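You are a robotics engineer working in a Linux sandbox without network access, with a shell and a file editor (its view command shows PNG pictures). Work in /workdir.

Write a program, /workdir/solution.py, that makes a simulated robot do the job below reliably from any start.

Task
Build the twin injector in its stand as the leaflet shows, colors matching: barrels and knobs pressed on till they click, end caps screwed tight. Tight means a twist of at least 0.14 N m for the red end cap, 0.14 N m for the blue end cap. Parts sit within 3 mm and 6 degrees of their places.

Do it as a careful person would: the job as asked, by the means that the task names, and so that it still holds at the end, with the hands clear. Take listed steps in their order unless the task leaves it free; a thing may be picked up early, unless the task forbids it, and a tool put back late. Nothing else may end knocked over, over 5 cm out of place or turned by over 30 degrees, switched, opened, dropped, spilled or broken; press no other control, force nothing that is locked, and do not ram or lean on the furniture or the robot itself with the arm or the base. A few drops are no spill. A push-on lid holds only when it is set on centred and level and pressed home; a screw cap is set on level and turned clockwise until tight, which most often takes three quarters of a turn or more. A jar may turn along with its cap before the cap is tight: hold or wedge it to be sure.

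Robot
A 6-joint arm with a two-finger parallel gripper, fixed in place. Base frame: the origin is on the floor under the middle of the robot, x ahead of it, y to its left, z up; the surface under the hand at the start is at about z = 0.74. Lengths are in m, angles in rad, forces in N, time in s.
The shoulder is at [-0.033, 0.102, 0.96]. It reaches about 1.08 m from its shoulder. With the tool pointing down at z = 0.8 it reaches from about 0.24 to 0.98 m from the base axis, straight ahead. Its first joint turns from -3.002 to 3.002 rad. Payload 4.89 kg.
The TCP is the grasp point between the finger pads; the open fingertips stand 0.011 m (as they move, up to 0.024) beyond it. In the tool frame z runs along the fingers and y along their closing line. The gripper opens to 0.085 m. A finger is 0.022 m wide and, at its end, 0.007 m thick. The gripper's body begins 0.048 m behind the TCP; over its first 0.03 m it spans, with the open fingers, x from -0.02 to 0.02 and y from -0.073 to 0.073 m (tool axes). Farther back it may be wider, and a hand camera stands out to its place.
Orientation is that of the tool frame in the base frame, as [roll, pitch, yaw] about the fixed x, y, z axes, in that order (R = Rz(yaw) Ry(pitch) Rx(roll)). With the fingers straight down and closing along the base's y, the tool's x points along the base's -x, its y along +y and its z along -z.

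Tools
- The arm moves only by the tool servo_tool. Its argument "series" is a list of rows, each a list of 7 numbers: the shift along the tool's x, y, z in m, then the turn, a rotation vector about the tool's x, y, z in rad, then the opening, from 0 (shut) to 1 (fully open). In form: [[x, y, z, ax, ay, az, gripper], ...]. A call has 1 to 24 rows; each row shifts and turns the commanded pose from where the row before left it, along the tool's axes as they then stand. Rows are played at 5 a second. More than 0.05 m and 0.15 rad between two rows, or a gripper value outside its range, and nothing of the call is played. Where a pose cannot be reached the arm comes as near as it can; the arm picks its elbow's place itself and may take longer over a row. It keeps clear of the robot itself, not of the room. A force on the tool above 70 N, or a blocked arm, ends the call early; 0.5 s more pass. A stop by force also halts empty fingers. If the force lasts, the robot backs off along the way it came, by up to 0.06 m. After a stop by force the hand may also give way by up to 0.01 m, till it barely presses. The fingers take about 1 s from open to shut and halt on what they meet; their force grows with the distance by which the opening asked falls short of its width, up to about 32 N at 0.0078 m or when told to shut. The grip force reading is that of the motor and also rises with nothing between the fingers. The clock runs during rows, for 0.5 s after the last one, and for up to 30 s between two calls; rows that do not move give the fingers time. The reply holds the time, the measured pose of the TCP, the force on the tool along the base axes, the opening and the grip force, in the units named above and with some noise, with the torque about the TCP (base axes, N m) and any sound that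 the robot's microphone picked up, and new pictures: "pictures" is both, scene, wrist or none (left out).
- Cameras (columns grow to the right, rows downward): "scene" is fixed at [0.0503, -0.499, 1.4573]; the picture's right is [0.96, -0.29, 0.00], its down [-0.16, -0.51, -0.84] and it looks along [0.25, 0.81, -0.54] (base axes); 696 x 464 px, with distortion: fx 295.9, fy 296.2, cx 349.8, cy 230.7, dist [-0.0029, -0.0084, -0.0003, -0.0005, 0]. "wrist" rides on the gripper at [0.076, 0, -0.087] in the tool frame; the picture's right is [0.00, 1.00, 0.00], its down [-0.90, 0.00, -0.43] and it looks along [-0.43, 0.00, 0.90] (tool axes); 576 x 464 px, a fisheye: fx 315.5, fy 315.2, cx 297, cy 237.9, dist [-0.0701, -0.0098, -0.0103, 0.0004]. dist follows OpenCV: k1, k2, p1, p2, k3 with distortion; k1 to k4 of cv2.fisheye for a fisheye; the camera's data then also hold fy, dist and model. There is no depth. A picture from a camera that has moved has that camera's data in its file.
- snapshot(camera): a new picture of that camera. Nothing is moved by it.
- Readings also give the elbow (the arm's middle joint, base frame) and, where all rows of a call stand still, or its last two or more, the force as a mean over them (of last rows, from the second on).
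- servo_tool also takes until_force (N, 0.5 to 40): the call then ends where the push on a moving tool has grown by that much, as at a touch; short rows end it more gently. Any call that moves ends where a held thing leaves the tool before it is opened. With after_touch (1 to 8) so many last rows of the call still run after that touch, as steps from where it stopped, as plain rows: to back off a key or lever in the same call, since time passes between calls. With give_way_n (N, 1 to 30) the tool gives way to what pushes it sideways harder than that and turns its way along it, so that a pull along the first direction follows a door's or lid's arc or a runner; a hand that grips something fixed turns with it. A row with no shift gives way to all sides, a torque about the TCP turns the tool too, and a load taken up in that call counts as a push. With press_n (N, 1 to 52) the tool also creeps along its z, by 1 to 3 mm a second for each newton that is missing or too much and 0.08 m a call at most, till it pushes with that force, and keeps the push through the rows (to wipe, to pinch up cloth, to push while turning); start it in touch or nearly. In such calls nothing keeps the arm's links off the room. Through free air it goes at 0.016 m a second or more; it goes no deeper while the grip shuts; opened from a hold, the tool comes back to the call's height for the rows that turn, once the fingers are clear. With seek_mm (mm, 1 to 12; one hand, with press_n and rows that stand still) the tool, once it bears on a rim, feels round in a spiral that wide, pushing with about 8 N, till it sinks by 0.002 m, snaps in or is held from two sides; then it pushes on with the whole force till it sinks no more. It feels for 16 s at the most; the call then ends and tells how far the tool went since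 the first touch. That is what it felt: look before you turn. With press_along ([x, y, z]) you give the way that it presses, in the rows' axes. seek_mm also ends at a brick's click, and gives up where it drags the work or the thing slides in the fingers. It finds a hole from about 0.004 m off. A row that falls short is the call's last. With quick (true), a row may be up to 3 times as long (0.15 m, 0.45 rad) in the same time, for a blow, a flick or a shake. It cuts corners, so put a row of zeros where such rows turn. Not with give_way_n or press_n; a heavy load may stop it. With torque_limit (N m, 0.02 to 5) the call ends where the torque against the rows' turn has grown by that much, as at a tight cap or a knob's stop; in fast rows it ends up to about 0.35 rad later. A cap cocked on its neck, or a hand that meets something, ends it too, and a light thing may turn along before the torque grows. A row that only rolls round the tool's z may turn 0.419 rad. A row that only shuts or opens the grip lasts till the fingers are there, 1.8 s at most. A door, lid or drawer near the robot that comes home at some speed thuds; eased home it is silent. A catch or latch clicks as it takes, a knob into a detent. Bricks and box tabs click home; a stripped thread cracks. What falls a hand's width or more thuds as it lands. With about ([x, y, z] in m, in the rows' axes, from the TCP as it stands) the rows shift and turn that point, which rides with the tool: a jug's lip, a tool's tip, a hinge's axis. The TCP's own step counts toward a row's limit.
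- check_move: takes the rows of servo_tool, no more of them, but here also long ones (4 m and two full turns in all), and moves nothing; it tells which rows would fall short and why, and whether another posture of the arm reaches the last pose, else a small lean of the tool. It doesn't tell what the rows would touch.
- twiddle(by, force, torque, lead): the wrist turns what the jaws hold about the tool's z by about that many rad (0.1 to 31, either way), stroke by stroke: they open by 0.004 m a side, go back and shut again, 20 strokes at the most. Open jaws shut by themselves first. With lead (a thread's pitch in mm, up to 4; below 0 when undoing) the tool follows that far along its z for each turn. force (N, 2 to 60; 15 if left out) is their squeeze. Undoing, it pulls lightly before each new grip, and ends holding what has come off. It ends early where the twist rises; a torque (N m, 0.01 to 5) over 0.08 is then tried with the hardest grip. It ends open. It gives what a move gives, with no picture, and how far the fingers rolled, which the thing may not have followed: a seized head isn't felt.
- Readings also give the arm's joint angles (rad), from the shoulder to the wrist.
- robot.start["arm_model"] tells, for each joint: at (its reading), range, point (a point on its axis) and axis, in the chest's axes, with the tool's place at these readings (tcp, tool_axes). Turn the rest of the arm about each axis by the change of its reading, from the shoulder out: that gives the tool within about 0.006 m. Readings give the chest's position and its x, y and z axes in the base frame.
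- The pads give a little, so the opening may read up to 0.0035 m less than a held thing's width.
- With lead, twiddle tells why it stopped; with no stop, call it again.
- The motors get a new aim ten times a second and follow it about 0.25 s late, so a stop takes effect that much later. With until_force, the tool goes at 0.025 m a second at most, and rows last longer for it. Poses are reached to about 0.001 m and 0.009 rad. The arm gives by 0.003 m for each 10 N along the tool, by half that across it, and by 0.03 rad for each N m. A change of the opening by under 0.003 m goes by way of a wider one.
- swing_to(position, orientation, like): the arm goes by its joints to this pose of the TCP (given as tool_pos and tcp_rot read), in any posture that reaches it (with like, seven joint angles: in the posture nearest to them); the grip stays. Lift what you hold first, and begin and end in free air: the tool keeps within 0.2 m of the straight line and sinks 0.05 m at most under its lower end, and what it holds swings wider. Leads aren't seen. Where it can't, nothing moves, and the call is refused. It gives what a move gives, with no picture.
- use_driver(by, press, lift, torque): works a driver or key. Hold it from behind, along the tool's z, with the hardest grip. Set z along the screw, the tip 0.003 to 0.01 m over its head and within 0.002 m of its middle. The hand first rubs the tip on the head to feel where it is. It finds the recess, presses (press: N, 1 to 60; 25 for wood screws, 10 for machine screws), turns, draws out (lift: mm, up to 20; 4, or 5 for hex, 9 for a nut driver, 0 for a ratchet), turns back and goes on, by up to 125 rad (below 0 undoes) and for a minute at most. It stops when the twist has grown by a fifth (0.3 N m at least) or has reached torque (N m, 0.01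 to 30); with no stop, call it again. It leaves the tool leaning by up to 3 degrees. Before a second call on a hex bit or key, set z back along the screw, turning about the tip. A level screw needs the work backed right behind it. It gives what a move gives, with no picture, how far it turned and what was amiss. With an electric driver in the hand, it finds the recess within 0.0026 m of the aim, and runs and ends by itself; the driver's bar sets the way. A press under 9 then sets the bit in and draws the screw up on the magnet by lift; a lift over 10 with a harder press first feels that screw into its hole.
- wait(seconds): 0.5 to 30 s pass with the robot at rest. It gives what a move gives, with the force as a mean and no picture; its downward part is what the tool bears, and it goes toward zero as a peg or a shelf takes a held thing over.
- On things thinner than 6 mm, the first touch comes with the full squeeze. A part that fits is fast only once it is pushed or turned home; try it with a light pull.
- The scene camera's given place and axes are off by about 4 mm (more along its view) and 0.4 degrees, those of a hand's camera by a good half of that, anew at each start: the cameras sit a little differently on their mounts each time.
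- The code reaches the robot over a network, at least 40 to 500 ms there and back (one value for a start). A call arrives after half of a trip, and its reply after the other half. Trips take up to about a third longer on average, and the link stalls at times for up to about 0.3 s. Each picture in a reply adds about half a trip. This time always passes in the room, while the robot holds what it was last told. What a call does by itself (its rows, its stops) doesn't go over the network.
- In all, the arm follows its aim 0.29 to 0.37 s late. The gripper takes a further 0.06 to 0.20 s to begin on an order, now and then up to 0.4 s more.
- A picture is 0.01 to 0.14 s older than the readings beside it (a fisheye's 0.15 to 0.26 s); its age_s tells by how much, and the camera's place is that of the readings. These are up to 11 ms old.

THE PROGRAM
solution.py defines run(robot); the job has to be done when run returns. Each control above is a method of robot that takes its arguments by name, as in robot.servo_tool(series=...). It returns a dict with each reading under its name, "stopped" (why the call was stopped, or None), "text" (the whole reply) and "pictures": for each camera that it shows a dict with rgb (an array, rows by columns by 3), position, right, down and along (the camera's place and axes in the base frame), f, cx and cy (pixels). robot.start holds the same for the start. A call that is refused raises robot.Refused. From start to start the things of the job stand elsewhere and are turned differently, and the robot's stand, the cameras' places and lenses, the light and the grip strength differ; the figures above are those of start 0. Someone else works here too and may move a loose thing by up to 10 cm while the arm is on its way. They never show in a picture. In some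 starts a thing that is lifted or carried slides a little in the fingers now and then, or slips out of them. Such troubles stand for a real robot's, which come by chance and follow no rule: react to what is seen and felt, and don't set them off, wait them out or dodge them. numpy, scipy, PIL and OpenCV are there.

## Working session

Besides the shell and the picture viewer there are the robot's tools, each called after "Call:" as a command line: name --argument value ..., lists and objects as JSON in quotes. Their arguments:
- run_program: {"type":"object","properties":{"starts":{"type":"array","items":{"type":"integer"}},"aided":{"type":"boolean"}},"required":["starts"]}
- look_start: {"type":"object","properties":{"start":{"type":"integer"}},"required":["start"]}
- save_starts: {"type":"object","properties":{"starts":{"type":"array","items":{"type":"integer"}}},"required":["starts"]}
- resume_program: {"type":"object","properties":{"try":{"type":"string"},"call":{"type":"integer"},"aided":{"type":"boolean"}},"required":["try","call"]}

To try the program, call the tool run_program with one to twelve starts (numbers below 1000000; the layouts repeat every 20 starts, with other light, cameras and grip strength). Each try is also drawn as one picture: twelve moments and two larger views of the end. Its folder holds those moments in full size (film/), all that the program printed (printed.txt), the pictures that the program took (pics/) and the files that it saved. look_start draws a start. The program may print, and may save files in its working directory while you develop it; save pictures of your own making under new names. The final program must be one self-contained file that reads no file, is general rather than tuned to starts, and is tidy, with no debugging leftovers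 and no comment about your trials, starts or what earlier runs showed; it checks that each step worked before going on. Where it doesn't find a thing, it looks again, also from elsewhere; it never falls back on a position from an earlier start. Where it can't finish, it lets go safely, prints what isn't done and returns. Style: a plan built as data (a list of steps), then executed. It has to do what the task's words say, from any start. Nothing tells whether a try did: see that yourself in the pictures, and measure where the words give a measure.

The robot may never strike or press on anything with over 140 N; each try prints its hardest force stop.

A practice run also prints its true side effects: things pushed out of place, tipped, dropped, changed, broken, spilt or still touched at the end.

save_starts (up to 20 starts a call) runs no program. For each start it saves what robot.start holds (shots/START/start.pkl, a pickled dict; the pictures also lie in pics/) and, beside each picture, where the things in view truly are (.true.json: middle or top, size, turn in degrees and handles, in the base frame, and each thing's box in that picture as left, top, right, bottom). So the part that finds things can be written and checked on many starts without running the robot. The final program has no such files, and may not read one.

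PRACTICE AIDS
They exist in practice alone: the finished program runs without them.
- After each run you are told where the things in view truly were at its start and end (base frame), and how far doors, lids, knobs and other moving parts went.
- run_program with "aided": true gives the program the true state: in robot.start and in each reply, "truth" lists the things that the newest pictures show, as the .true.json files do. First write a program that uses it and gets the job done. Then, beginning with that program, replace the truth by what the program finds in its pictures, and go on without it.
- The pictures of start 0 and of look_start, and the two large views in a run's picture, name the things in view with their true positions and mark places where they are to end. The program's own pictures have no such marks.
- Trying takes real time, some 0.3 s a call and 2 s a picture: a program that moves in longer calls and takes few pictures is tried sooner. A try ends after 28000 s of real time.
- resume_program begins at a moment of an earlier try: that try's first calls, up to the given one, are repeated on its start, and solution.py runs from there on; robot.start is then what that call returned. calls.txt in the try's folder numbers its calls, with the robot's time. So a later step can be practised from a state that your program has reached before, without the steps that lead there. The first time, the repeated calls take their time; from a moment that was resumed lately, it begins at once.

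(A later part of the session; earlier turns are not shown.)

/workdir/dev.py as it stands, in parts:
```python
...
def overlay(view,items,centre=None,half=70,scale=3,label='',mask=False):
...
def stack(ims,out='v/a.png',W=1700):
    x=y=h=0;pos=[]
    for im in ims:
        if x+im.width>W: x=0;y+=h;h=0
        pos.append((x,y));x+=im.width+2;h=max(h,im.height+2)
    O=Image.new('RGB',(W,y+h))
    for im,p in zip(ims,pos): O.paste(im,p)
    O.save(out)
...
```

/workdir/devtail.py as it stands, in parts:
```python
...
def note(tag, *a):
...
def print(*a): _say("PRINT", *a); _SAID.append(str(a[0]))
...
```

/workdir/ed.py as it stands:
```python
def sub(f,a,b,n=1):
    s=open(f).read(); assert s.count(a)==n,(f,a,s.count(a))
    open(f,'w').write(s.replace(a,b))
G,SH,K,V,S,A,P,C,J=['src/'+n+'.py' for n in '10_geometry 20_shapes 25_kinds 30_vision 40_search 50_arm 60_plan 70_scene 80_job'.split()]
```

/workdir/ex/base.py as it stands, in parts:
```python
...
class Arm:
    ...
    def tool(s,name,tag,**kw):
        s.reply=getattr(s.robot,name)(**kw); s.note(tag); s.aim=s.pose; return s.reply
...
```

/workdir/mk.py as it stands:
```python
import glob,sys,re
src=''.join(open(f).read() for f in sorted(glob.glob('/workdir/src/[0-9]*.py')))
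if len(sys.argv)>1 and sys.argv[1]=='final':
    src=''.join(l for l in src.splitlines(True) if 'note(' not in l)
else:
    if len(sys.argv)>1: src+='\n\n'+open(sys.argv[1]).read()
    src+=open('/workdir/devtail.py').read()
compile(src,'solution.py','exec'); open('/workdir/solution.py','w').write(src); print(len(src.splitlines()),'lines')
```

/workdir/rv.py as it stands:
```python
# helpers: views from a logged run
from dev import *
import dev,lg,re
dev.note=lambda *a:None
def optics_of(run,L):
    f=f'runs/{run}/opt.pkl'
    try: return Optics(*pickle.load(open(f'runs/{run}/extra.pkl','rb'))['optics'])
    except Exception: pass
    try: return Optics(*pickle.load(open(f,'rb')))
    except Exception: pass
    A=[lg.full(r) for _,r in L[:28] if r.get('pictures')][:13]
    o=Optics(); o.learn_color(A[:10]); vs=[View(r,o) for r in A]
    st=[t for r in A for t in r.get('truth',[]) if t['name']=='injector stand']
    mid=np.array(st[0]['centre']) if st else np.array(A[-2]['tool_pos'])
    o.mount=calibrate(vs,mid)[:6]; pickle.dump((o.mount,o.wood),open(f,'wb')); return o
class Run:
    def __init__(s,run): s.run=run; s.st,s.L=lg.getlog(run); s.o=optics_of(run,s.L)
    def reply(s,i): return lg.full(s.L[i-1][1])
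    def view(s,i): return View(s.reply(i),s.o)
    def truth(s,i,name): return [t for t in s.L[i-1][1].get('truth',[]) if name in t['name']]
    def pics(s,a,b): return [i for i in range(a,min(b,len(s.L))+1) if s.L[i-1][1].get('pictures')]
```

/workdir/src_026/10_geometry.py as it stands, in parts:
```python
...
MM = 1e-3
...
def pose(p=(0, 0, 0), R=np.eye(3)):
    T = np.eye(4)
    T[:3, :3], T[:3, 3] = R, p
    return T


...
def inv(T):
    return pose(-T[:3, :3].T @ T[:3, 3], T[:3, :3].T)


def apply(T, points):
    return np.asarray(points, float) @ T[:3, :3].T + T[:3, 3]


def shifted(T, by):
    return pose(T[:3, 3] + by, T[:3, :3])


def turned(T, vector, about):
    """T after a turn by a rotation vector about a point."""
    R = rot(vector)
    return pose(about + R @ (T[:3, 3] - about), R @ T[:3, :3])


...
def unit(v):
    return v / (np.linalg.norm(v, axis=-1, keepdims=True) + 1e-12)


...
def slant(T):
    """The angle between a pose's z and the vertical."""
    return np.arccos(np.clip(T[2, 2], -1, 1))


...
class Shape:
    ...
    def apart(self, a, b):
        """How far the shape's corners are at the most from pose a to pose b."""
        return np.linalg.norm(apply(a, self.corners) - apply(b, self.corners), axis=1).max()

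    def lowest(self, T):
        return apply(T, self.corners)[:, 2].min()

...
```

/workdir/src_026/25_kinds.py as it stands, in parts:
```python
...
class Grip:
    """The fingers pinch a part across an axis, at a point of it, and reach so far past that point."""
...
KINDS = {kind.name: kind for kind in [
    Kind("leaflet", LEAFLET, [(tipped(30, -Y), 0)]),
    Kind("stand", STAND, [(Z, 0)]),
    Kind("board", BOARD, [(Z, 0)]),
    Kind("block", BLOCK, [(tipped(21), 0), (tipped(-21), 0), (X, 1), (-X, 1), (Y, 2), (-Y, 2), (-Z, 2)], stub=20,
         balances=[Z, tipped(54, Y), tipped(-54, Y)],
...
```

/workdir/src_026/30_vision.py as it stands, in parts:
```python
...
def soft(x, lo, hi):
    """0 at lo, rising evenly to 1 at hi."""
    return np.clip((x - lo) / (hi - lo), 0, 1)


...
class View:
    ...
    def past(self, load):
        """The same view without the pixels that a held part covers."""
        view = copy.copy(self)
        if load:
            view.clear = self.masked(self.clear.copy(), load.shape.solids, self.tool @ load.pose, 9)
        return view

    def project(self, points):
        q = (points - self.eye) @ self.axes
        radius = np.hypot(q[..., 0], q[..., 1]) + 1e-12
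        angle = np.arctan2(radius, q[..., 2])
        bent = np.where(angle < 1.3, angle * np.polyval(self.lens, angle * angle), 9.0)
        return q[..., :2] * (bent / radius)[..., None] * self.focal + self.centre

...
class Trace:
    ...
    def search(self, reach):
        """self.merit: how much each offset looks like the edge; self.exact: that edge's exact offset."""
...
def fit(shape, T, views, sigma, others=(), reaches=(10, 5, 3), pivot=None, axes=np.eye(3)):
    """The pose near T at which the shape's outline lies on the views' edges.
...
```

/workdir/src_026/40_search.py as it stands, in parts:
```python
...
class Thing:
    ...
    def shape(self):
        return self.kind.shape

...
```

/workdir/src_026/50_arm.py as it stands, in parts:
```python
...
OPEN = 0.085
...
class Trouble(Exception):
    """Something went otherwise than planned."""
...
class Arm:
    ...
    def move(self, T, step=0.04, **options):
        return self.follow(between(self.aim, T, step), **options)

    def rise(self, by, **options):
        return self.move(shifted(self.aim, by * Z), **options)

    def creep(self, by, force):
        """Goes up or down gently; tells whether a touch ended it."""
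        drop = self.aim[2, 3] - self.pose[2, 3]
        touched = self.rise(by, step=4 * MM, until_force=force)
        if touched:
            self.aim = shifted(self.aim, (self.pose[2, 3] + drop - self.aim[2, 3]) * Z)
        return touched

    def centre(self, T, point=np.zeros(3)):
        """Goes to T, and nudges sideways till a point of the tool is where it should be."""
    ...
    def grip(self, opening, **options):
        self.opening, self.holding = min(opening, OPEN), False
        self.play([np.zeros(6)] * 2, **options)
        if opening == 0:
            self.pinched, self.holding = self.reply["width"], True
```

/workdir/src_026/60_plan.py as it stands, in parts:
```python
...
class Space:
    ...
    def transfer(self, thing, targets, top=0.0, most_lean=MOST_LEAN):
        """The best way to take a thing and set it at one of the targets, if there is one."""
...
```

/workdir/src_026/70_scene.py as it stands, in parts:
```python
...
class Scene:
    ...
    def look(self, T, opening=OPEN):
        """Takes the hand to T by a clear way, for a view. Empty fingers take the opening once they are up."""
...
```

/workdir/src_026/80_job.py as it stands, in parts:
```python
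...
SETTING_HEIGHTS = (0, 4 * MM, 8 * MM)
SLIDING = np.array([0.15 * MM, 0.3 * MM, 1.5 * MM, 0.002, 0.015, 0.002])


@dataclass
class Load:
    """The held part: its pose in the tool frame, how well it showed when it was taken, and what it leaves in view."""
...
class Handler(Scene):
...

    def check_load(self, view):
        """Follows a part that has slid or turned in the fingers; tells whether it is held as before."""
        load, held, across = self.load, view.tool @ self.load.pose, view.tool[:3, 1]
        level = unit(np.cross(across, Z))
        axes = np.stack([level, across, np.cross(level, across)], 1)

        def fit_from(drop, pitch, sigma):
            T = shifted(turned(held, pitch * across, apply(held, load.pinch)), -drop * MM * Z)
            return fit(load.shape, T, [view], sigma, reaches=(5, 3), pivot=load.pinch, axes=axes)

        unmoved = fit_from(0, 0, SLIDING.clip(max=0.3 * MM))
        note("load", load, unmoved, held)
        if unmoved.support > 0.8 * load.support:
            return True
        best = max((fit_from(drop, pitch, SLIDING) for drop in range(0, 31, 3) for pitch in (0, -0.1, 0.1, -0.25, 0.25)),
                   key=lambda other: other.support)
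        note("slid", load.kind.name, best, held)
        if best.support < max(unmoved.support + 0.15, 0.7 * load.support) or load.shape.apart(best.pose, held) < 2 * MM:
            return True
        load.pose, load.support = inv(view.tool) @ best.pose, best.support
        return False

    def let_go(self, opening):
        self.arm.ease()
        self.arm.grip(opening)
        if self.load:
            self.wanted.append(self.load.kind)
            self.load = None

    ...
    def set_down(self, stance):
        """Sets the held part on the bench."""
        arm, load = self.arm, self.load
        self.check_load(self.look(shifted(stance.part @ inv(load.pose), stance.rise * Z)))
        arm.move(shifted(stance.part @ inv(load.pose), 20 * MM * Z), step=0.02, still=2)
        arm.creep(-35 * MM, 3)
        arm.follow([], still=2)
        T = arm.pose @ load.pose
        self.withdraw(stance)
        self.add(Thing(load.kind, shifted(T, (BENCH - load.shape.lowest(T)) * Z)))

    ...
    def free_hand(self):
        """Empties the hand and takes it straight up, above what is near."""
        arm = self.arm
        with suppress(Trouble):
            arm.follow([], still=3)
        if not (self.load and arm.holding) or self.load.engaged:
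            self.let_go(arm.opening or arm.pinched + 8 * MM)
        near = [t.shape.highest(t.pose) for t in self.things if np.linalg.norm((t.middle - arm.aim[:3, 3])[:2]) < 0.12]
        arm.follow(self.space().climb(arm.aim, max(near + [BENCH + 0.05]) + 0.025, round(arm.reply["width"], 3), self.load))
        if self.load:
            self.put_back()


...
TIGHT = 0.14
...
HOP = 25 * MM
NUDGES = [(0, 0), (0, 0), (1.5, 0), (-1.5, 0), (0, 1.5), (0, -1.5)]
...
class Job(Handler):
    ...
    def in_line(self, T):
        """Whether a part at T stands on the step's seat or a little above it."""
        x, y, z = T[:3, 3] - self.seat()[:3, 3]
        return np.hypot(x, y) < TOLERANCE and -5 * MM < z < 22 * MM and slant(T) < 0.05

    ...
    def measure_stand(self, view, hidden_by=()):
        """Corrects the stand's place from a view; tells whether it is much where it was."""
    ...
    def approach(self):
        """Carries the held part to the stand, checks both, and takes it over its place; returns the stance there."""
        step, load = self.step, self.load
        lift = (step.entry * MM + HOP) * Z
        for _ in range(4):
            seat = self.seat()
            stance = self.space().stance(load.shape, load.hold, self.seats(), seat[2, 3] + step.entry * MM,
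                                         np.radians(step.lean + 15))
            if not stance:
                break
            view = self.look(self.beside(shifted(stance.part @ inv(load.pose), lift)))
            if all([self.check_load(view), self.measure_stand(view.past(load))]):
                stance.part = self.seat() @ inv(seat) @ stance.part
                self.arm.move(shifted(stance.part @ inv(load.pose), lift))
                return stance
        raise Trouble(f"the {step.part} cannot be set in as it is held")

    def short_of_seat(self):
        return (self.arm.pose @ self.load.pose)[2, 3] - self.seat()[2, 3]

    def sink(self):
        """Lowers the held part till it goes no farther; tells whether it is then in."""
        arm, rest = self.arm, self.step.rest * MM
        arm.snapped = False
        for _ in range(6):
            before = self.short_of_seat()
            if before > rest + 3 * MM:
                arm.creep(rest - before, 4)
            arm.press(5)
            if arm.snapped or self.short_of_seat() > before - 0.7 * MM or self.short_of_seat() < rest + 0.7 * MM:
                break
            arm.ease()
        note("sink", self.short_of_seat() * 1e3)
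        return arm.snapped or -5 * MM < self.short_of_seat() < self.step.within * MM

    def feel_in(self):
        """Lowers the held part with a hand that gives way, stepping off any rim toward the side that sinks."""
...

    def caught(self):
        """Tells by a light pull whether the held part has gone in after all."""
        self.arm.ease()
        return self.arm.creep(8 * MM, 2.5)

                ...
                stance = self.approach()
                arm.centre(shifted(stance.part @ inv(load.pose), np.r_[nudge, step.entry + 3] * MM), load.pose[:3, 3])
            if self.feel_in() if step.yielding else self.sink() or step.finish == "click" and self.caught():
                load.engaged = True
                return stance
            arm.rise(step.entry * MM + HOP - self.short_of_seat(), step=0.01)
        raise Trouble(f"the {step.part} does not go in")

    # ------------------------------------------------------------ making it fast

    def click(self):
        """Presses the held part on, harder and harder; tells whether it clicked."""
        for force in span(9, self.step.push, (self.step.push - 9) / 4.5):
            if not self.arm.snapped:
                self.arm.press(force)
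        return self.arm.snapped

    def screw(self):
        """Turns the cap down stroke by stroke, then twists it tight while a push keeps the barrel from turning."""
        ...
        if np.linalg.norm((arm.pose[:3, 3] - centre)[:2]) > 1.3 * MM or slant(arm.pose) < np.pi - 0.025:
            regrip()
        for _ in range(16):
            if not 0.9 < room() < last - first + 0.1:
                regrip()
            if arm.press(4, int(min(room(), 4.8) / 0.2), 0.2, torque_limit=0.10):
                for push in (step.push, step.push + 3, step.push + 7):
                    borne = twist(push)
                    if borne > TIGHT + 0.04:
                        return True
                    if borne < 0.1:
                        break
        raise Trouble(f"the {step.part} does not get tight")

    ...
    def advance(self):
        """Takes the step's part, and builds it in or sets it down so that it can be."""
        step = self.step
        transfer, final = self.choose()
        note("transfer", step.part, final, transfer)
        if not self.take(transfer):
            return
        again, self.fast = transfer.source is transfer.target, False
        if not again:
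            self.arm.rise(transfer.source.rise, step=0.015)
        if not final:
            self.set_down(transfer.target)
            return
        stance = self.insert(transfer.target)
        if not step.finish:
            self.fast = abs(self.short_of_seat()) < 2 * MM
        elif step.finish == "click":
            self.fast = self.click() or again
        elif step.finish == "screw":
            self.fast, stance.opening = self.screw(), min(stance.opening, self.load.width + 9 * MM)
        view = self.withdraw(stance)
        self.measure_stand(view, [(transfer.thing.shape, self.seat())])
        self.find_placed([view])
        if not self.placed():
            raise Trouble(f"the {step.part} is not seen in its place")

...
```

```bash
cd /workdir && cat > /tmp/e1.py <<'E'
from ed import *
sub(J,'''SLIDING = np.array([0.15 * MM, 0.3 * MM, 1.5 * MM, 0.002, 0.015, 0.002])
''','''SLIDING = np.array([0.15 * MM, 0.3 * MM, 1.5 * MM, 0.002, 0.015, 0.002])
SKEWING = np.array([3 * MM, 0.5 * MM, 4 * MM, 0.04, 0.08, 0.04])
''')
s=open(J).read()
a=s.index('    def check_load('); b=s.index('    def let_go(')
s=s[:a]+'''    def check_load(self, view):
        """Follows a part that has slid or turned in the fingers; returns by how much (inf: it is not made out)."""
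        load, held, across = self.load, view.tool @ self.load.pose, view.tool[:3, 1]
        level, pinch = unit(np.cross(across, Z)), apply(held, load.pinch)
        axes = np.stack([level, across, np.cross(level, across)], 1)

        def best_of(drops, pitches, sigma, reaches=(5, 3)):
            guesses = [turned(shifted(held, -drop * MM * Z), pitch * across, pinch)
                       for drop in drops for pitch in pitches]
            fits = [fit(load.shape, T, [view], sigma, (), reaches, apply(inv(T), pinch), axes) for T in guesses]
            return max(fits, key=lambda other: other.support * soft(other.count, 10, 50))

        best = unmoved = best_of([0], [0], SLIDING.clip(max=0.3 * MM))
        note("load", load, unmoved, held)
        if unmoved.support > 0.8 * load.support:
            return 0.0
        for other in (best_of(range(-6, 31, 3), (0, -0.1, 0.1, -0.25, 0.25), SLIDING),
                      best_of(range(-24, 49, 12), (0, -0.3, 0.3, -0.7, 0.7), SKEWING, (20, 10, 5, 3))):
            note("slid", load.kind.name, other, held)
            if other.support > max(best.support + 0.15, 0.7 * load.support):
                best = other
        moved = load.shape.apart(best.pose, held)
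        if moved < 2 * MM:
            return 0.0 if best.support > 0.55 * load.support else np.inf
        load.pose, load.support = inv(view.tool) @ best.pose, best.support
        return moved

'''+s[b:]
open(J,'w').write(s)
sub(J,'''        self.check_load(self.look(shifted(stance.part @ inv(load.pose), stance.rise * Z)))
        arm.move(shifted(stance.part @ inv(load.pose), 20 * MM * Z), step=0.02, still=2)
        arm.creep(-35 * MM, 3)
''','''        over = shifted(stance.part, stance.rise * Z)
        if self.check_load(self.look(over @ inv(load.pose))):
            arm.move(over @ inv(load.pose), still=2)
        arm.creep(-stance.rise - 15 * MM, 3)
''')
sub(J,'''            if all([self.check_load(view), self.measure_stand(view.past(load))]):
''','''            slid = self.check_load(view)
            if slid > HOP - 3 * MM:
                raise Trouble(f"the {step.part} is no longer held as it was taken")
            if self.measure_stand(view.past(load)) and not slid:
''')
sub(J,'''        arm, rest = self.arm, self.step.rest * MM
        arm.snapped = False
''','''        arm, rest = self.arm, self.step.rest * MM
''')
s=open(J).read()
a=s.index('    def caught('); b=s.index('    # ------------------------------------------------------------ making it fast')
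s=s[:a]+'''    def goes_in(self, again):
        """Tells whether the held part goes in, and clicks if it is to. again: it may have clicked before."""
        if self.step.yielding:
            return self.feel_in()
        return self.sink() and (self.step.finish != "click" or self.click() or again)

    def insert(self, stance, again):
        """Sets the held part in; returns the stance at which it is held there."""
        arm, load, step = self.arm, self.load, self.step
        for nudge in NUDGES:
            touched = False
            if not self.in_line(arm.pose @ load.pose):
                stance = self.approach()
                touched = arm.creep(3 * MM - HOP, 4)
                if not touched:
                    ready = shifted(stance.part, np.r_[nudge, step.entry + 3] * MM)
                    arm.centre(ready @ inv(load.pose), load.pose[:3, 3])
            if arm.snapped or not touched and self.goes_in(again):
                load.engaged = True
                return stance
            arm.rise(step.entry * MM + HOP - self.short_of_seat(), step=0.01)
        raise Trouble(f"the {step.part} does not go in")

'''+s[b:]
open(J,'w').write(s)
sub(J,'''        stance = self.insert(transfer.target)
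        if not step.finish:
            self.fast = abs(self.short_of_seat()) < 2 * MM
        elif step.finish == "click":
            self.fast = self.click() or again
        elif step.finish == "screw":
            self.fast, stance.opening = self.screw(), min(stance.opening, self.load.width + 9 * MM)
''','''        stance = self.insert(transfer.target, again)
        if step.finish == "screw":
            self.screw()
            stance.opening = min(stance.opening, self.load.width + 9 * MM)
        self.fast = bool(step.finish) or abs(self.short_of_seat()) < 2 * MM
''')
sub(J,'''                    if borne > TIGHT + 0.04:
                        return True
''','''                    if borne > TIGHT + 0.04:
                        return
''')
sub(J,'''        if not (self.load and arm.holding) or self.load.engaged:''','''        if not (self.load and arm.holding) or self.load.engaged or arm.snapped:''')
sub(A,'''        self.opening, self.holding = min(opening, OPEN), False
''','''        self.opening, self.holding, self.snapped = min(opening, OPEN), False, False
''')
E
python3 /tmp/e1.py && cat > t_h4.py <<'E'
from rv import *
import glob
class H(Handler):
    def __init__(s): pass
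out=[]
for run in [d[5:] for p in sys.argv[1:] for d in sorted(glob.glob(f'runs/{p}*'))]:
    ex=pickle.load(open(f'runs/{run}/extra.pkl','rb')); R=None
    notes=open(f'runs/{run}/notes.txt').read()
    for c,name,P,pt,sup in ex['loads']:
        m=re.search(r'\[%d\] load .* s([\d.]+)/([\d.]+)'%c,notes)
        if float(m.group(1))>0.85*float(m.group(2)): continue
        R=R or Run(run); h=H(); k=KINDS[name]; h.load=Load(k,Grip(pt,30,10),P.copy(),sup); v=R.view(c); N=[]
        dev.note=lambda tag,*a: N.append(a[1])
        t=time.process_time(); r=h.check_load(v)
        print(run[:3],run[9:],c,name,f"orig {sup:.2f}",*[f"{f.support:.2f}/{k.shape.apart(f.pose,v.tool@P)*1e3:.0f}" for f in N],'->',round(r*1e3,1),f"t{time.process_time()-t:.1f}",flush=True)
        if r: out.append(overlay(v,[(k.shape,v.tool@h.load.pose)],v.project(apply(v.tool,[0,0,.02])),140,1.0,f"{run[9:]}:{c} {r*1e3:.0f}"))
stack(out)
E
export OMP_NUM_THREADS=1 OPENBLAS_NUM_THREADS=1; rm -f v/*.png; python3 t_h4.py 022 023 026
```

```text
022 10 193 blue cap orig 0.60 0.50/0 -> 0.0 t0.0
022 12 164 red cap orig 0.46 0.09/0 0.70/8 0.79/9 -> 8.3 t3.9
022 16 52 red barrel orig 0.74 0.44/1 0.84/5 0.86/5 -> 5.1 t5.4
022 16 149 red cap orig 0.59 0.43/1 0.69/3 0.75/2 -> 2.8 t3.6
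022 16 221 blue cap orig 0.51 0.41/1 0.56/4 0.76/3 -> 2.8 t3.8
022 19 80 red barrel orig 0.72 0.58/0 -> 0.0 t0.0
022 2 208 blue cap orig 0.77 0.62/0 -> 0.0 t0.0
022 3 161 red cap orig 0.76 0.62/1 -> 0.0 t0.0
022 3 172 red cap orig 0.76 0.64/1 -> 0.0 t0.0
022 3 299 yoke orig 0.92 0.73/1 0.81/5 0.97/2 -> 0.0 t5.1
023 22 275 blue cap orig 0.72 0.49/0 0.80/2 0.84/2 -> 0.0 t4.2
023 23 84 red barrel orig 0.73 0.60/0 -> 0.0 t0.0
023 25 26 block orig 0.76 0.35/1 0.78/4 0.79/4 -> 4.1 t10.1
023 25 320 yoke orig 0.83 0.68/1 -> 0.0 t0.0
023 26 63 block orig 0.75 0.13/0 0.76/19 0.83/18 -> 18.8 t11.9
023 26 435 knob orig 0.30 0.25/1 -> 0.0 t0.0
023 26 450 knob orig 0.30 0.25/1 -> 0.0 t0.0
023 26 466 knob orig 0.30 0.23/1 0.37/3 0.54/10 -> 9.6 t5.0
023 26 481 knob orig 0.30 0.20/1 0.34/3 0.51/16 -> 16.4 t5.4
023 26 499 knob orig 0.30 0.23/1 0.33/2 0.48/16 -> 16.0 t7.5
023 26 518 knob orig 0.30 0.25/1 -> 0.0 t0.0
023 28 177 red cap orig 0.72 0.61/0 -> 0.0 t0.0
023 29 131 blue barrel orig 0.73 0.57/1 0.71/2 0.77/34 -> 33.7 t4.5
023 31 306 yoke orig 0.98 0.81/0 -> 0.0 t0.0
023 34 43 block orig 0.77 0.42/1 0.59/2 0.62/2 -> 0.0 t7.9
023 37 24 block orig 0.80 0.67/1 -> 0.0 t0.1
023 37 144 blue barrel orig 0.45 0.28/1 0.48/17 0.66/49 -> 49.0 t4.5
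023 37 269 plunger orig 0.53 0.37/1 0.58/11 0.67/11 -> 11.1 t6.1
026 46 277 yoke orig 0.96 0.65/1 0.76/2 0.78/2 -> 0.0 t4.0
026 47 90 blue barrel orig 0.64 0.26/0 0.33/32 0.85/56 -> 56.3 t4.4
026 49 93 plunger orig 0.95 0.78/0 -> 0.0 t0.0
```

View /workdir/v/a.png

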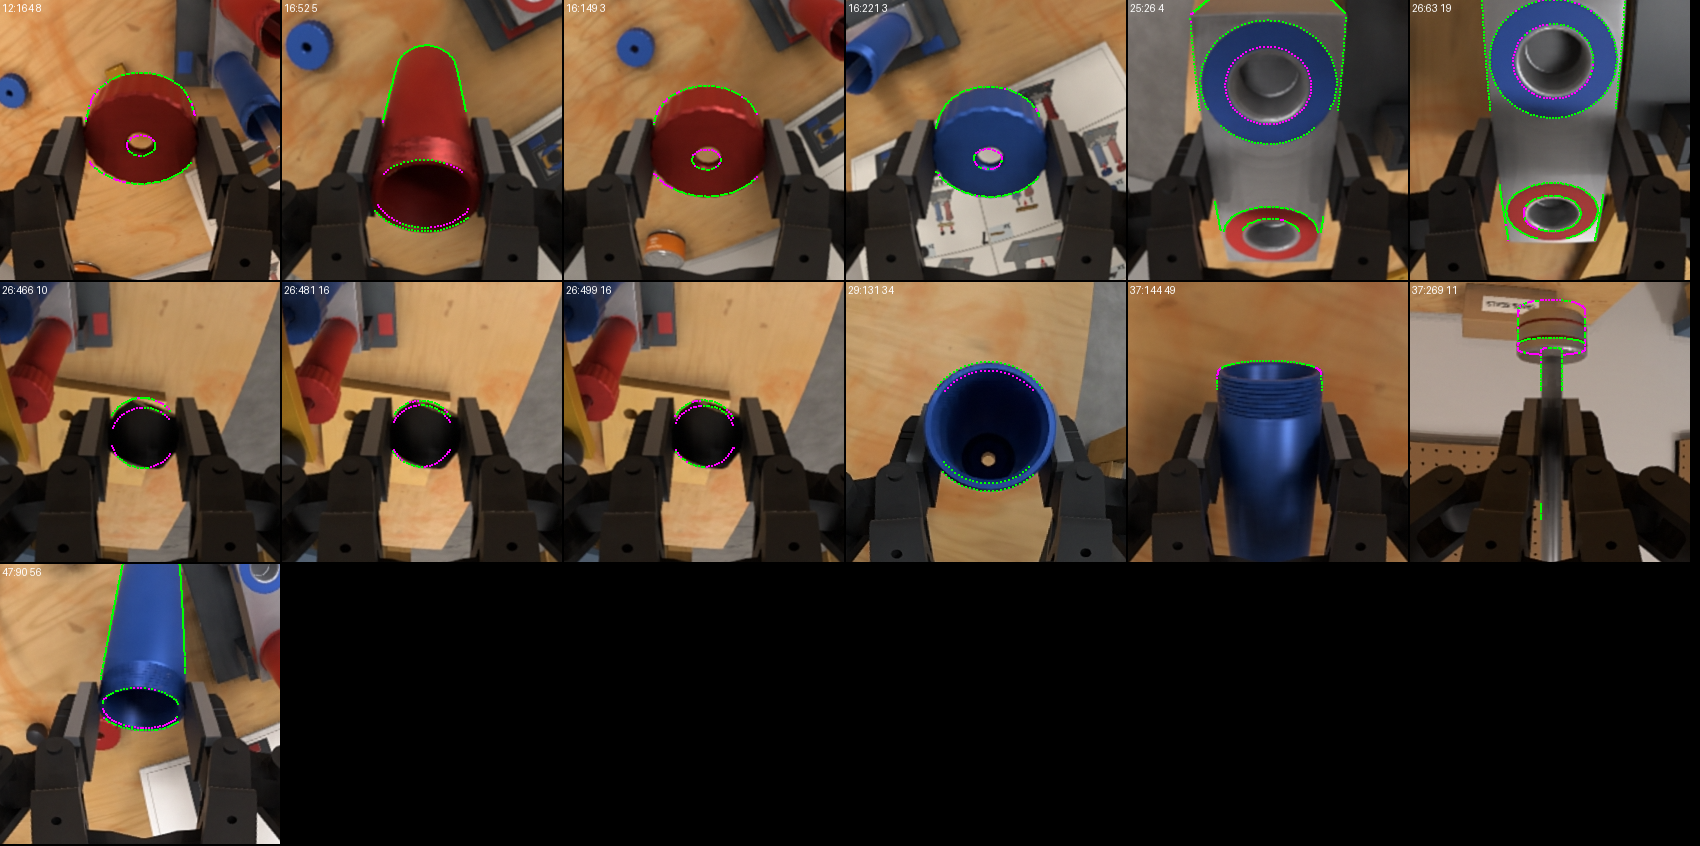

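```bash
cd /workdir && cat > t_h5.py <<'E'
from rv import *
import glob
class H(Handler):
    def __init__(s): pass
TN={'block':'blending block','red cap':'red end cap','blue cap':'blue end cap'}
rows=[]
for run in [d[5:] for p in sys.argv[1:] for d in sorted(glob.glob(f'runs/{p}*'))]:
    ex=pickle.load(open(f'runs/{run}/extra.pkl','rb')); R=None
    notes=open(f'runs/{run}/notes.txt').read()
    for c,name,P,pt,sup in ex['loads']:
        m=re.search(r'\[%d\] load .* s([\d.]+)/([\d.]+)'%c,notes)
        if float(m.group(1))>0.8*float(m.group(2)): continue
        R=R or Run(run); h=H(); k=KINDS[name]; h.load=Load(k,Grip(pt,30,10),P.copy(),sup); v=R.view(c); N=[]
        dev.note=lambda tag,*a: N.append(a[1])
        r=h.check_load(v); held=v.tool@P
        tr=sorted(R.truth(c,TN.get(name,name)),key=lambda t:np.linalg.norm(t['centre']-v.tool[:3,3]))
        def err(T):
            if not tr: return '-'
            t=tr[0]; return f"{np.linalg.norm((apply(T,k.shape.middle)-t['centre'])[:2])*1e3:.0f},{(k.shape.lowest(T)-t['foot_top_z'][0])*1e3:.0f},{np.degrees(slant(T))-t['tilt']:.0f}"
        print(run[:3],run[9:],c,name[-6:],f"o{sup:.2f}",*[f"| {f.support:.2f} n{f.count} a{k.shape.apart(f.pose,held)*1e3:.0f} e{err(f.pose)}" for f in N],'->',round(r*1e3),flush=True)
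E
export OMP_NUM_THREADS=1 OPENBLAS_NUM_THREADS=1; python3 t_h5.py 022 023 026 > /tmp/a1.txt & python3 t_h5.py 025 > /tmp/a2.txt; wait; cat /tmp/a1.txt /tmp/a2.txt
```

```text
022 12 164 ed cap o0.46 | 0.09 n157 a0 e0,9,-5 | 0.70 n162 a8 e1,1,1 | 0.79 n161 a9 e1,0,3 -> 8
022 16 52 barrel o0.74 | 0.44 n194 a1 e2,4,0 | 0.84 n232 a5 e2,-0,1 | 0.86 n227 a5 e2,0,1 -> 5
022 16 149 ed cap o0.59 | 0.43 n148 a1 e1,-0,0 | 0.69 n147 a3 e1,-1,5 | 0.75 n149 a2 e1,-2,5 -> 3
022 16 221 ue cap o0.51 | 0.41 n148 a1 e1,1,0 | 0.56 n148 a4 e1,-0,6 | 0.76 n151 a3 e1,-1,4 -> 3
022 3 299 yoke o0.92 | 0.73 n227 a1 e1,1,0 | 0.81 n245 a5 e1,-0,3 | 0.97 n246 a2 e1,-0,1 -> 0
023 22 275 ue cap o0.72 | 0.49 n153 a0 e1,-0,0 | 0.80 n154 a2 e1,-1,3 | 0.84 n156 a2 e1,-1,1 -> 0
023 25 26 block o0.76 | 0.35 n443 a1 e1,3,0 | 0.78 n457 a4 e0,0,0 | 0.79 n458 a4 e0,0,0 -> 4
023 26 63 block o0.75 | 0.13 n447 a0 e1,18,0 | 0.76 n623 a19 e1,-1,1 | 0.83 n608 a18 e1,-0,0 -> 19
023 26 466 knob o0.30 | 0.23 n160 a1 e2,8,-61 | 0.37 n175 a3 e1,9,-55 | 0.54 n194 a10 e2,3,-34 -> 10
023 26 481 knob o0.30 | 0.20 n156 a1 e1,8,-61 | 0.34 n175 a3 e1,9,-55 | 0.51 n160 a16 e5,1,-22 -> 16
023 26 499 knob o0.30 | 0.23 n162 a1 e1,8,-61 | 0.33 n162 a2 e1,8,-55 | 0.48 n180 a16 e4,1,-23 -> 16
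023 29 131 barrel o0.73 | 0.57 n109 a1 e1,0,-2 | 0.71 n109 a2 e1,-0,-1 | 0.77 n107 a34 e17,1,14 -> 34
023 34 43 block o0.77 | 0.42 n108 a1 e1,1,-0 | 0.59 n109 a2 e1,-1,-0 | 0.62 n107 a2 e0,-0,0 -> 0
023 37 144 barrel o0.45 | 0.28 n206 a1 e1,7,0 | 0.48 n92 a17 e1,-7,15 | 0.66 n70 a49 e2,5,25 -> 49
023 37 269 lunger o0.53 | 0.37 n269 a1 e1,-9,0 | 0.58 n241 a11 e4,-4,5 | 0.67 n241 a11 e1,0,3 -> 11
026 46 277 yoke o0.96 | 0.65 n245 a1 e- | 0.76 n223 a2 e- | 0.78 n244 a2 e- -> 0
026 47 90 barrel o0.64 | 0.26 n176 a0 e- | 0.33 n243 a32 e- | 0.85 n270 a56 e- -> 56Traceback (most recent call last):
  File "/workdir/t_h5.py", line 20, in <module>
    print(run[:3],run[9:],c,name[-6:],f"o{sup:.2f}",*[f"| {f.support:.2f} n{f.count} a{k.shape.apart(f.pose,held)*1e3:.0f} e{err(f.pose)}" for f in N],'->',round(r*1e3),flush=True)
                                                                                                                                                            ~~~~~^^^^^^^
OverflowError: cannot convert float infinity to integer
```

```bash
cd /workdir && cat > /tmp/e1.py <<'E'
from ed import *
s=open(J).read()
a=s.index('        def best_of('); b=s.index('    def let_go(')
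s=s[:a]+'''        def fits(drops, pitches, sigma, reaches=(5, 3)):
            guesses = [turned(shifted(held, -drop * MM * Z), pitch * across, pinch)
                       for drop in drops for pitch in pitches]
            return [fit(load.shape, T, [view], sigma, (), reaches, apply(inv(T), pinch), axes) for T in guesses]

        def evidence(other):
            return other.count * (other.support - 0.3) - load.shape.apart(other.pose, held) / MM

        [best] = fits([0], [0], SLIDING.clip(max=0.3 * MM))
        note("load", load, best, held)
        if best.support > 0.8 * load.support:
            return 0.0
        other = max(fits(range(-6, 31, 3), (0, -0.1, 0.1, -0.25, 0.25), SLIDING)
                    + fits(range(-24, 49, 12), (0, -0.3, 0.3, -0.7, 0.7), SKEWING, (20, 10, 5, 3)), key=evidence)
        note("slid", load.kind.name, other, held)
        if other.support > 0.7 * load.support and evidence(other) > evidence(best) + 15:
            best = other
        moved = load.shape.apart(best.pose, held)
        if moved < 3 * MM:
            return 0.0 if best.support > 0.55 * load.support else np.inf
        load.pose, load.support = inv(view.tool) @ best.pose, best.support
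        return moved

'''+s[b:]
open(J,'w').write(s)
E
python3 /tmp/e1.py; sed -i "s/round(r\*1e3),flush/f'{r*1e3:.0f}',flush/" t_h5.py
export OMP_NUM_THREADS=1 OPENBLAS_NUM_THREADS=1; python3 t_h5.py 022 023 026 > /tmp/a1.txt & python3 t_h5.py 025 > /tmp/a2.txt; wait; cat /tmp/a1.txt /tmp/a2.txt
```

```text
022 12 164 ed cap o0.46 | 0.09 n157 a0 e0,9,-5 | 0.79 n161 a9 e1,0,3 -> 9
022 16 52 barrel o0.74 | 0.44 n194 a1 e2,4,0 | 0.86 n235 a4 e2,0,1 -> 4
022 16 149 ed cap o0.59 | 0.43 n148 a1 e1,-0,0 | 0.75 n149 a2 e1,-2,5 -> 0
022 16 221 ue cap o0.51 | 0.41 n148 a1 e1,1,0 | 0.76 n151 a3 e1,-1,4 -> 0
022 3 299 yoke o0.92 | 0.73 n227 a1 e1,1,0 | 0.97 n246 a2 e1,-0,1 -> 0
023 22 275 ue cap o0.72 | 0.49 n153 a0 e1,-0,0 | 0.84 n156 a2 e1,-1,1 -> 0
023 25 26 block o0.76 | 0.35 n443 a1 e1,3,0 | 0.79 n458 a4 e0,0,0 -> 4
023 26 63 block o0.75 | 0.13 n447 a0 e1,18,0 | 0.83 n608 a18 e1,-0,0 -> 18
023 26 466 knob o0.30 | 0.23 n160 a1 e2,8,-61 | 0.54 n194 a10 e2,3,-34 -> 10
023 26 481 knob o0.30 | 0.20 n156 a1 e1,8,-61 | 0.49 n182 a10 e2,4,-34 -> 10
023 26 499 knob o0.30 | 0.23 n162 a1 e1,8,-61 | 0.46 n192 a8 e2,7,-35 -> 8
023 29 131 barrel o0.73 | 0.57 n109 a1 e1,0,-2 | 0.71 n109 a2 e1,-0,-1 -> 0
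023 34 43 block o0.77 | 0.42 n108 a1 e1,1,-0 | 0.62 n107 a2 e0,-0,0 -> 0
023 37 144 barrel o0.45 | 0.28 n206 a1 e1,7,0 | 0.52 n207 a6 e2,1,-2 -> 6
023 37 269 lunger o0.53 | 0.37 n269 a1 e1,-9,0 | 0.67 n241 a11 e1,0,3 -> 11
026 46 277 yoke o0.96 | 0.65 n245 a1 e- | 0.78 n244 a2 e- -> 0
026 47 90 barrel o0.64 | 0.26 n176 a0 e- | 0.85 n270 a56 e- -> 56
025 40 340 ue cap o0.80 | 0.18 n220 a0 e1,7,1 | 0.54 n230 a5 e1,3,0 -> inf
025 40 370 ue cap o0.74 | 0.07 n235 a0 e1,9,-24 | 0.63 n234 a13 e1,2,-1 -> 13
025 40 399 ue cap o0.71 | 0.23 n222 a0 e0,6,-3 | 0.54 n235 a3 e1,4,-0 -> 3
025 40 785 lunger o0.85 | 0.47 n184 a1 e1,1,-1 | 0.92 n182 a3 e1,-1,0 -> 0
025 40 822 lunger o0.62 | 0.47 n265 a0 e0,3,-1 | 0.75 n267 a2 e0,1,-0 -> 0
025 41 58 ed cap o0.71 | 0.06 n204 a0 e1,8,-0 | 0.87 n230 a11 e2,-2,-2 -> 11
025 41 73 ed cap o0.84 | 0.33 n221 a1 e0,7,-2 | 0.68 n228 a2 e1,6,-0 -> 0
025 41 115 ed cap o0.87 | 0.19 n222 a0 e0,9,-6 | 0.73 n224 a5 e1,5,0 -> 5
025 41 147 ed cap o0.84 | 0.08 n217 a0 e0,10,-17 | 0.76 n223 a11 e0,3,1 -> 11
025 41 163 ed cap o0.55 | 0.11 n129 a0 e1,2,-9 | 0.83 n129 a4 e1,4,-7 -> 4
025 41 199 ed cap o0.57 | 0.37 n150 a1 e1,1,0 | 0.79 n149 a4 e1,-1,4 -> 4
025 41 254 ed cap o0.98 | 0.21 n53 a0 e0,5,1 | 0.80 n140 a6 e2,-0,-2 -> 6
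025 41 270 ed cap o0.65 | 0.37 n130 a1 e1,1,-3 | 0.84 n128 a8 e1,-6,11 -> 8
025 41 425 block o0.60 | 0.21 n58 a0 e1,-1,-0 | 0.91 n55 a2 e0,-2,1 -> 0
025 41 723 barrel o0.70 | 0.27 n95 a0 e2,2,-6 | 0.73 n109 a9 e2,1,-1 -> 9
025 41 831 barrel o0.91 | 0.32 n96 a1 e1,9,1 | 0.99 n96 a3 e1,8,1 -> 0
025 41 845 barrel o0.52 | 0.28 n131 a0 e0,3,-5 | 0.66 n130 a6 e2,1,-1 -> 6
025 41 909 ue cap o0.88 | 0.29 n222 a0 e0,2,-2 | 0.56 n232 a5 e1,-2,1 -> inf
025 41 927 ue cap o0.73 | 0.44 n130 a0 e1,-1,0 | 0.79 n142 a5 e2,-5,6 -> 5
025 41 999 ue cap o0.39 | 0.23 n221 a0 e1,7,2 | 0.56 n230 a16 e5,-7,-4 -> 16
025 41 1030 ue cap o0.77 | 0.39 n217 a1 e0,8,0 | 0.57 n223 a4 e1,5,1 -> 4
025 41 1046 ue cap o0.74 | 0.32 n129 a0 e1,-1,0 | 0.81 n129 a3 e1,-4,4 -> 3
025 43 179 knob o0.17 | 0.08 n152 a0 e1,2,-9 | 0.65 n168 a2 e1,2,-6 -> 0
025 43 192 knob o0.50 | 0.00 n163 a0 e0,-8,0 | 0.77 n154 a8 e0,-1,0 -> 8
025 43 406 block o0.99 | 0.63 n147 a1 e1,1,0 | 0.92 n148 a1 e1,0,1 -> 0
025 43 496 ue cap o0.59 | 0.46 n148 a0 e1,0,0 | 0.65 n148 a2 e1,-1,2 -> 0
025 45 108 block o0.99 | 0.44 n149 a1 e1,1,0 | 0.69 n151 a2 e1,-0,0 -> 0
025 45 503 lunger o0.86 | 0.68 n391 a2 e1,4,-4 | 0.93 n395 a3 e1,3,-3 -> 3
```

```bash
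cd /workdir && python3 mk.py
```

```text
2066 lines
```

Call:
run_program --starts '[47,54,56,57]'

```text
start 47: the program ran to its end; ended at 524 s after 105 calls; force stops 0; side effects: ti barrel0 on the floor; picture: runs/027_start47/film.png
truly, at the start (base frame, m): injector stand middle [0.604, 0.393, 0.766], turned -141.0 degrees; blending block middle [0.361, 0.46, 0.766], turned -45.0 degrees; plunger middle [0.673, 0.144, 0.817], turned -8.0 degrees; plunger middle [0.824, -0.091, 0.817], turned -161.0 degrees; gold yoke middle [0.898, -0.013, 0.746], turned 42.0 degrees; red barrel middle [0.302, 0.677, 0.759], turned -132.0 degrees; red end cap middle [0.804, 0.308, 0.749], turned 21.0 degrees; push-on knob middle [0.623, 0.228, 0.752], turned 91.0 degrees; blue barrel middle [0.271, 0.412, 0.799], turned -146.0 degrees; blue end cap middle [0.767, 0.113, 0.749], turned 24.0 degrees; push-on knob middle [0.836, 0.24, 0.752], turned 99.0 degrees
truly, at the end (base frame, m): injector stand middle [0.604, 0.393, 0.766], turned -141.0 degrees; blending block middle [0.604, 0.393, 0.784], turned -141.0 degrees; plunger middle [0.673, 0.144, 0.817], turned -8.0 degrees; plunger middle [0.824, -0.091, 0.817], turned -161.0 degrees; gold yoke middle [0.898, -0.013, 0.746], turned 42.0 degrees; red end cap middle [0.804, 0.308, 0.749], turned 21.0 degrees; push-on knob middle [0.623, 0.228, 0.752], turned 91.0 degrees; blue barrel middle [0.271, 0.412, 0.799], turned -146.0 degrees; blue end cap middle [0.767, 0.113, 0.749], turned 24.0 degrees; push-on knob middle [0.836, 0.24, 0.752], turned 99.0 degrees; barrel board middle [0.396, 0.494, 0.751], turned -44.0 degrees; leaflet middle [0.788, 0.594, 0.873], turned -49.0 degrees
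2 troubles, 0 drops; Giving up: the red barrel is not in sight calls 105 cpu 214 grip 30.2

start 54: the program ran to its end; ended at 914 s after 356 calls; force stops 0; side effects: none; picture: runs/027_start54/film.png
truly, at the start (base frame, m): injector stand middle [0.607, 0.199, 0.766], turned 31.0 degrees; blending block middle [0.212, 0.293, 0.765], turned 45.0 degrees; plunger middle [0.72, -0.169, 0.817], turned -42.0 degrees; plunger middle [0.868, 0.14, 0.817], turned -43.0 degrees; gold yoke middle [0.543, -0.035, 0.746], turned -171.0 degrees; red barrel middle [0.426, 0.163, 0.799], turned -10.0 degrees; red end cap middle [0.612, -0.11, 0.749], turned -1.0 degrees; push-on knob middle [0.666, -0.189, 0.752], turned -64.0 degrees; blue barrel middle [0.524, 0.387, 0.799], turned 64.0 degrees; blue end cap middle [0.503, 0.085, 0.749], turned 139.0 degrees; push-on knob middle [0.719, 0.105, 0.752], turned 140.0 degrees
truly, at the end (base frame, m): injector stand middle [0.607, 0.199, 0.766], turned 31.0 degrees; blending block middle [0.607, 0.198, 0.784], turned 31.0 degrees; plunger middle [0.576, 0.179, 0.892], turned -46.0 degrees; plunger middle [0.638, 0.216, 0.892], turned 0.0 degrees; gold yoke middle [0.608, 0.197, 0.955], turned -148.0 degrees; red barrel middle [0.576, 0.179, 0.854], turned -35.0 degrees; red end cap middle [0.576, 0.179, 0.91], turned 1.0 degrees; push-on knob middle [0.576, 0.178, 0.973], turned -3.0 degrees; blue barrel middle [0.638, 0.217, 0.854], turned 15.0 degrees; blue end cap middle [0.638, 0.217, 0.91], turned 135.0 degrees; push-on knob middle [0.638, 0.216, 0.973], turned 171.0 degrees; leaflet middle [0.748, 0.431, 0.873], turned -43.0 degrees; barrel board middle [0.345, 0.337, 0.751], turned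 -32.0 degrees
1 troubles, 0 drops; The injector is built. calls 356 cpu 165 grip 20.7

start 56: the program ran to its end; ended at 4044 s after 730 calls; force stops 0; side effects: ti block on the floor; picture: runs/027_start56/film.png
truly, at the start (base frame, m): injector stand middle [0.713, 0.327, 0.766], turned 131.0 degrees; blending block middle [0.481, 0.652, 0.765], turned -176.0 degrees; plunger middle [0.667, 0.169, 0.817], turned -29.0 degrees; plunger middle [0.803, -0.061, 0.817], turned 27.0 degrees; gold yoke middle [0.619, 0.052, 0.746], turned 77.0 degrees; red barrel middle [0.531, 0.322, 0.799], turned -115.0 degrees; red end cap middle [0.576, 0.234, 0.749], turned -63.0 degrees; push-on knob middle [0.762, -0.029, 0.752], turned -132.0 degrees; blue barrel middle [0.362, 0.33, 0.799], turned -111.0 degrees; blue end cap middle [0.835, 0.128, 0.749], turned 127.0 degrees; push-on knob middle [0.75, 0.104, 0.752], turned -73.0 degrees
truly, at the end (base frame, m): injector stand middle [0.713, 0.327, 0.766], turned 131.0 degrees; blending block middle [-0.04, 0.95, 0.022], turned 48.0 degrees; plunger middle [0.667, 0.169, 0.817], turned -29.0 degrees; plunger middle [0.803, -0.061, 0.817], turned 27.0 degrees; gold yoke middle [0.619, 0.052, 0.746], turned 77.0 degrees; red barrel middle [0.531, 0.322, 0.799], turned -115.0 degrees; red end cap middle [0.576, 0.234, 0.749], turned -63.0 degrees; push-on knob middle [0.762, -0.029, 0.752], turned -132.0 degrees; blue barrel middle [0.362, 0.33, 0.799], turned -111.0 degrees; blue end cap middle [0.835, 0.128, 0.749], turned 127.0 degrees; push-on knob middle [0.75, 0.104, 0.752], turned -73.0 degrees
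20 troubles, 0 drops; Giving up: the block could not be built in calls 730 cpu 1459 grip 30.0

start 57: the program ran to its end; ended at 806 s after 320 calls; force stops 0; side effects: none; picture: runs/027_start57/film.png
truly, at the start (base frame, m): injector stand middle [0.621, -0.052, 0.766], turned 134.0 degrees; blending block middle [0.531, 0.367, 0.764], turned -171.0 degrees; plunger middle [0.677, -0.182, 0.817], turned -41.0 degrees; plunger middle [0.769, 0.065, 0.817], turned 76.0 degrees; gold yoke middle [0.49, 0.081, 0.746], turned -145.0 degrees; red barrel middle [0.638, 0.277, 0.799], turned 178.0 degrees; red end cap middle [0.741, -0.008, 0.749], turned -15.0 degrees; push-on knob middle [0.748, -0.179, 0.752], turned -109.0 degrees; blue barrel middle [0.452, 0.182, 0.799], turned 21.0 degrees; blue end cap middle [0.777, -0.073, 0.749], turned -136.0 degrees; push-on knob middle [0.809, 0.134, 0.752], turned 62.0 degrees
truly, at the end (base frame, m): injector stand middle [0.621, -0.052, 0.766], turned 134.0 degrees; blending block middle [0.621, -0.052, 0.784], turned 134.0 degrees; plunger middle [0.647, -0.078, 0.891], turned -53.0 degrees; gold yoke middle [0.621, -0.052, 0.955], turned 134.0 degrees; red barrel middle [0.646, -0.077, 0.853], turned 126.0 degrees; red end cap middle [0.646, -0.077, 0.91], turned -48.0 degrees; push-on knob middle [0.597, -0.026, 0.973], turned -125.0 degrees; blue barrel middle [0.596, -0.026, 0.853], turned -34.0 degrees; blue end cap middle [0.596, -0.026, 0.91], turned -162.0 degrees; push-on knob middle [0.647, -0.078, 0.973], turned 17.0 degrees
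0 troubles, 0 drops; The injector is built. calls 320 cpu 122 grip 32.6
```

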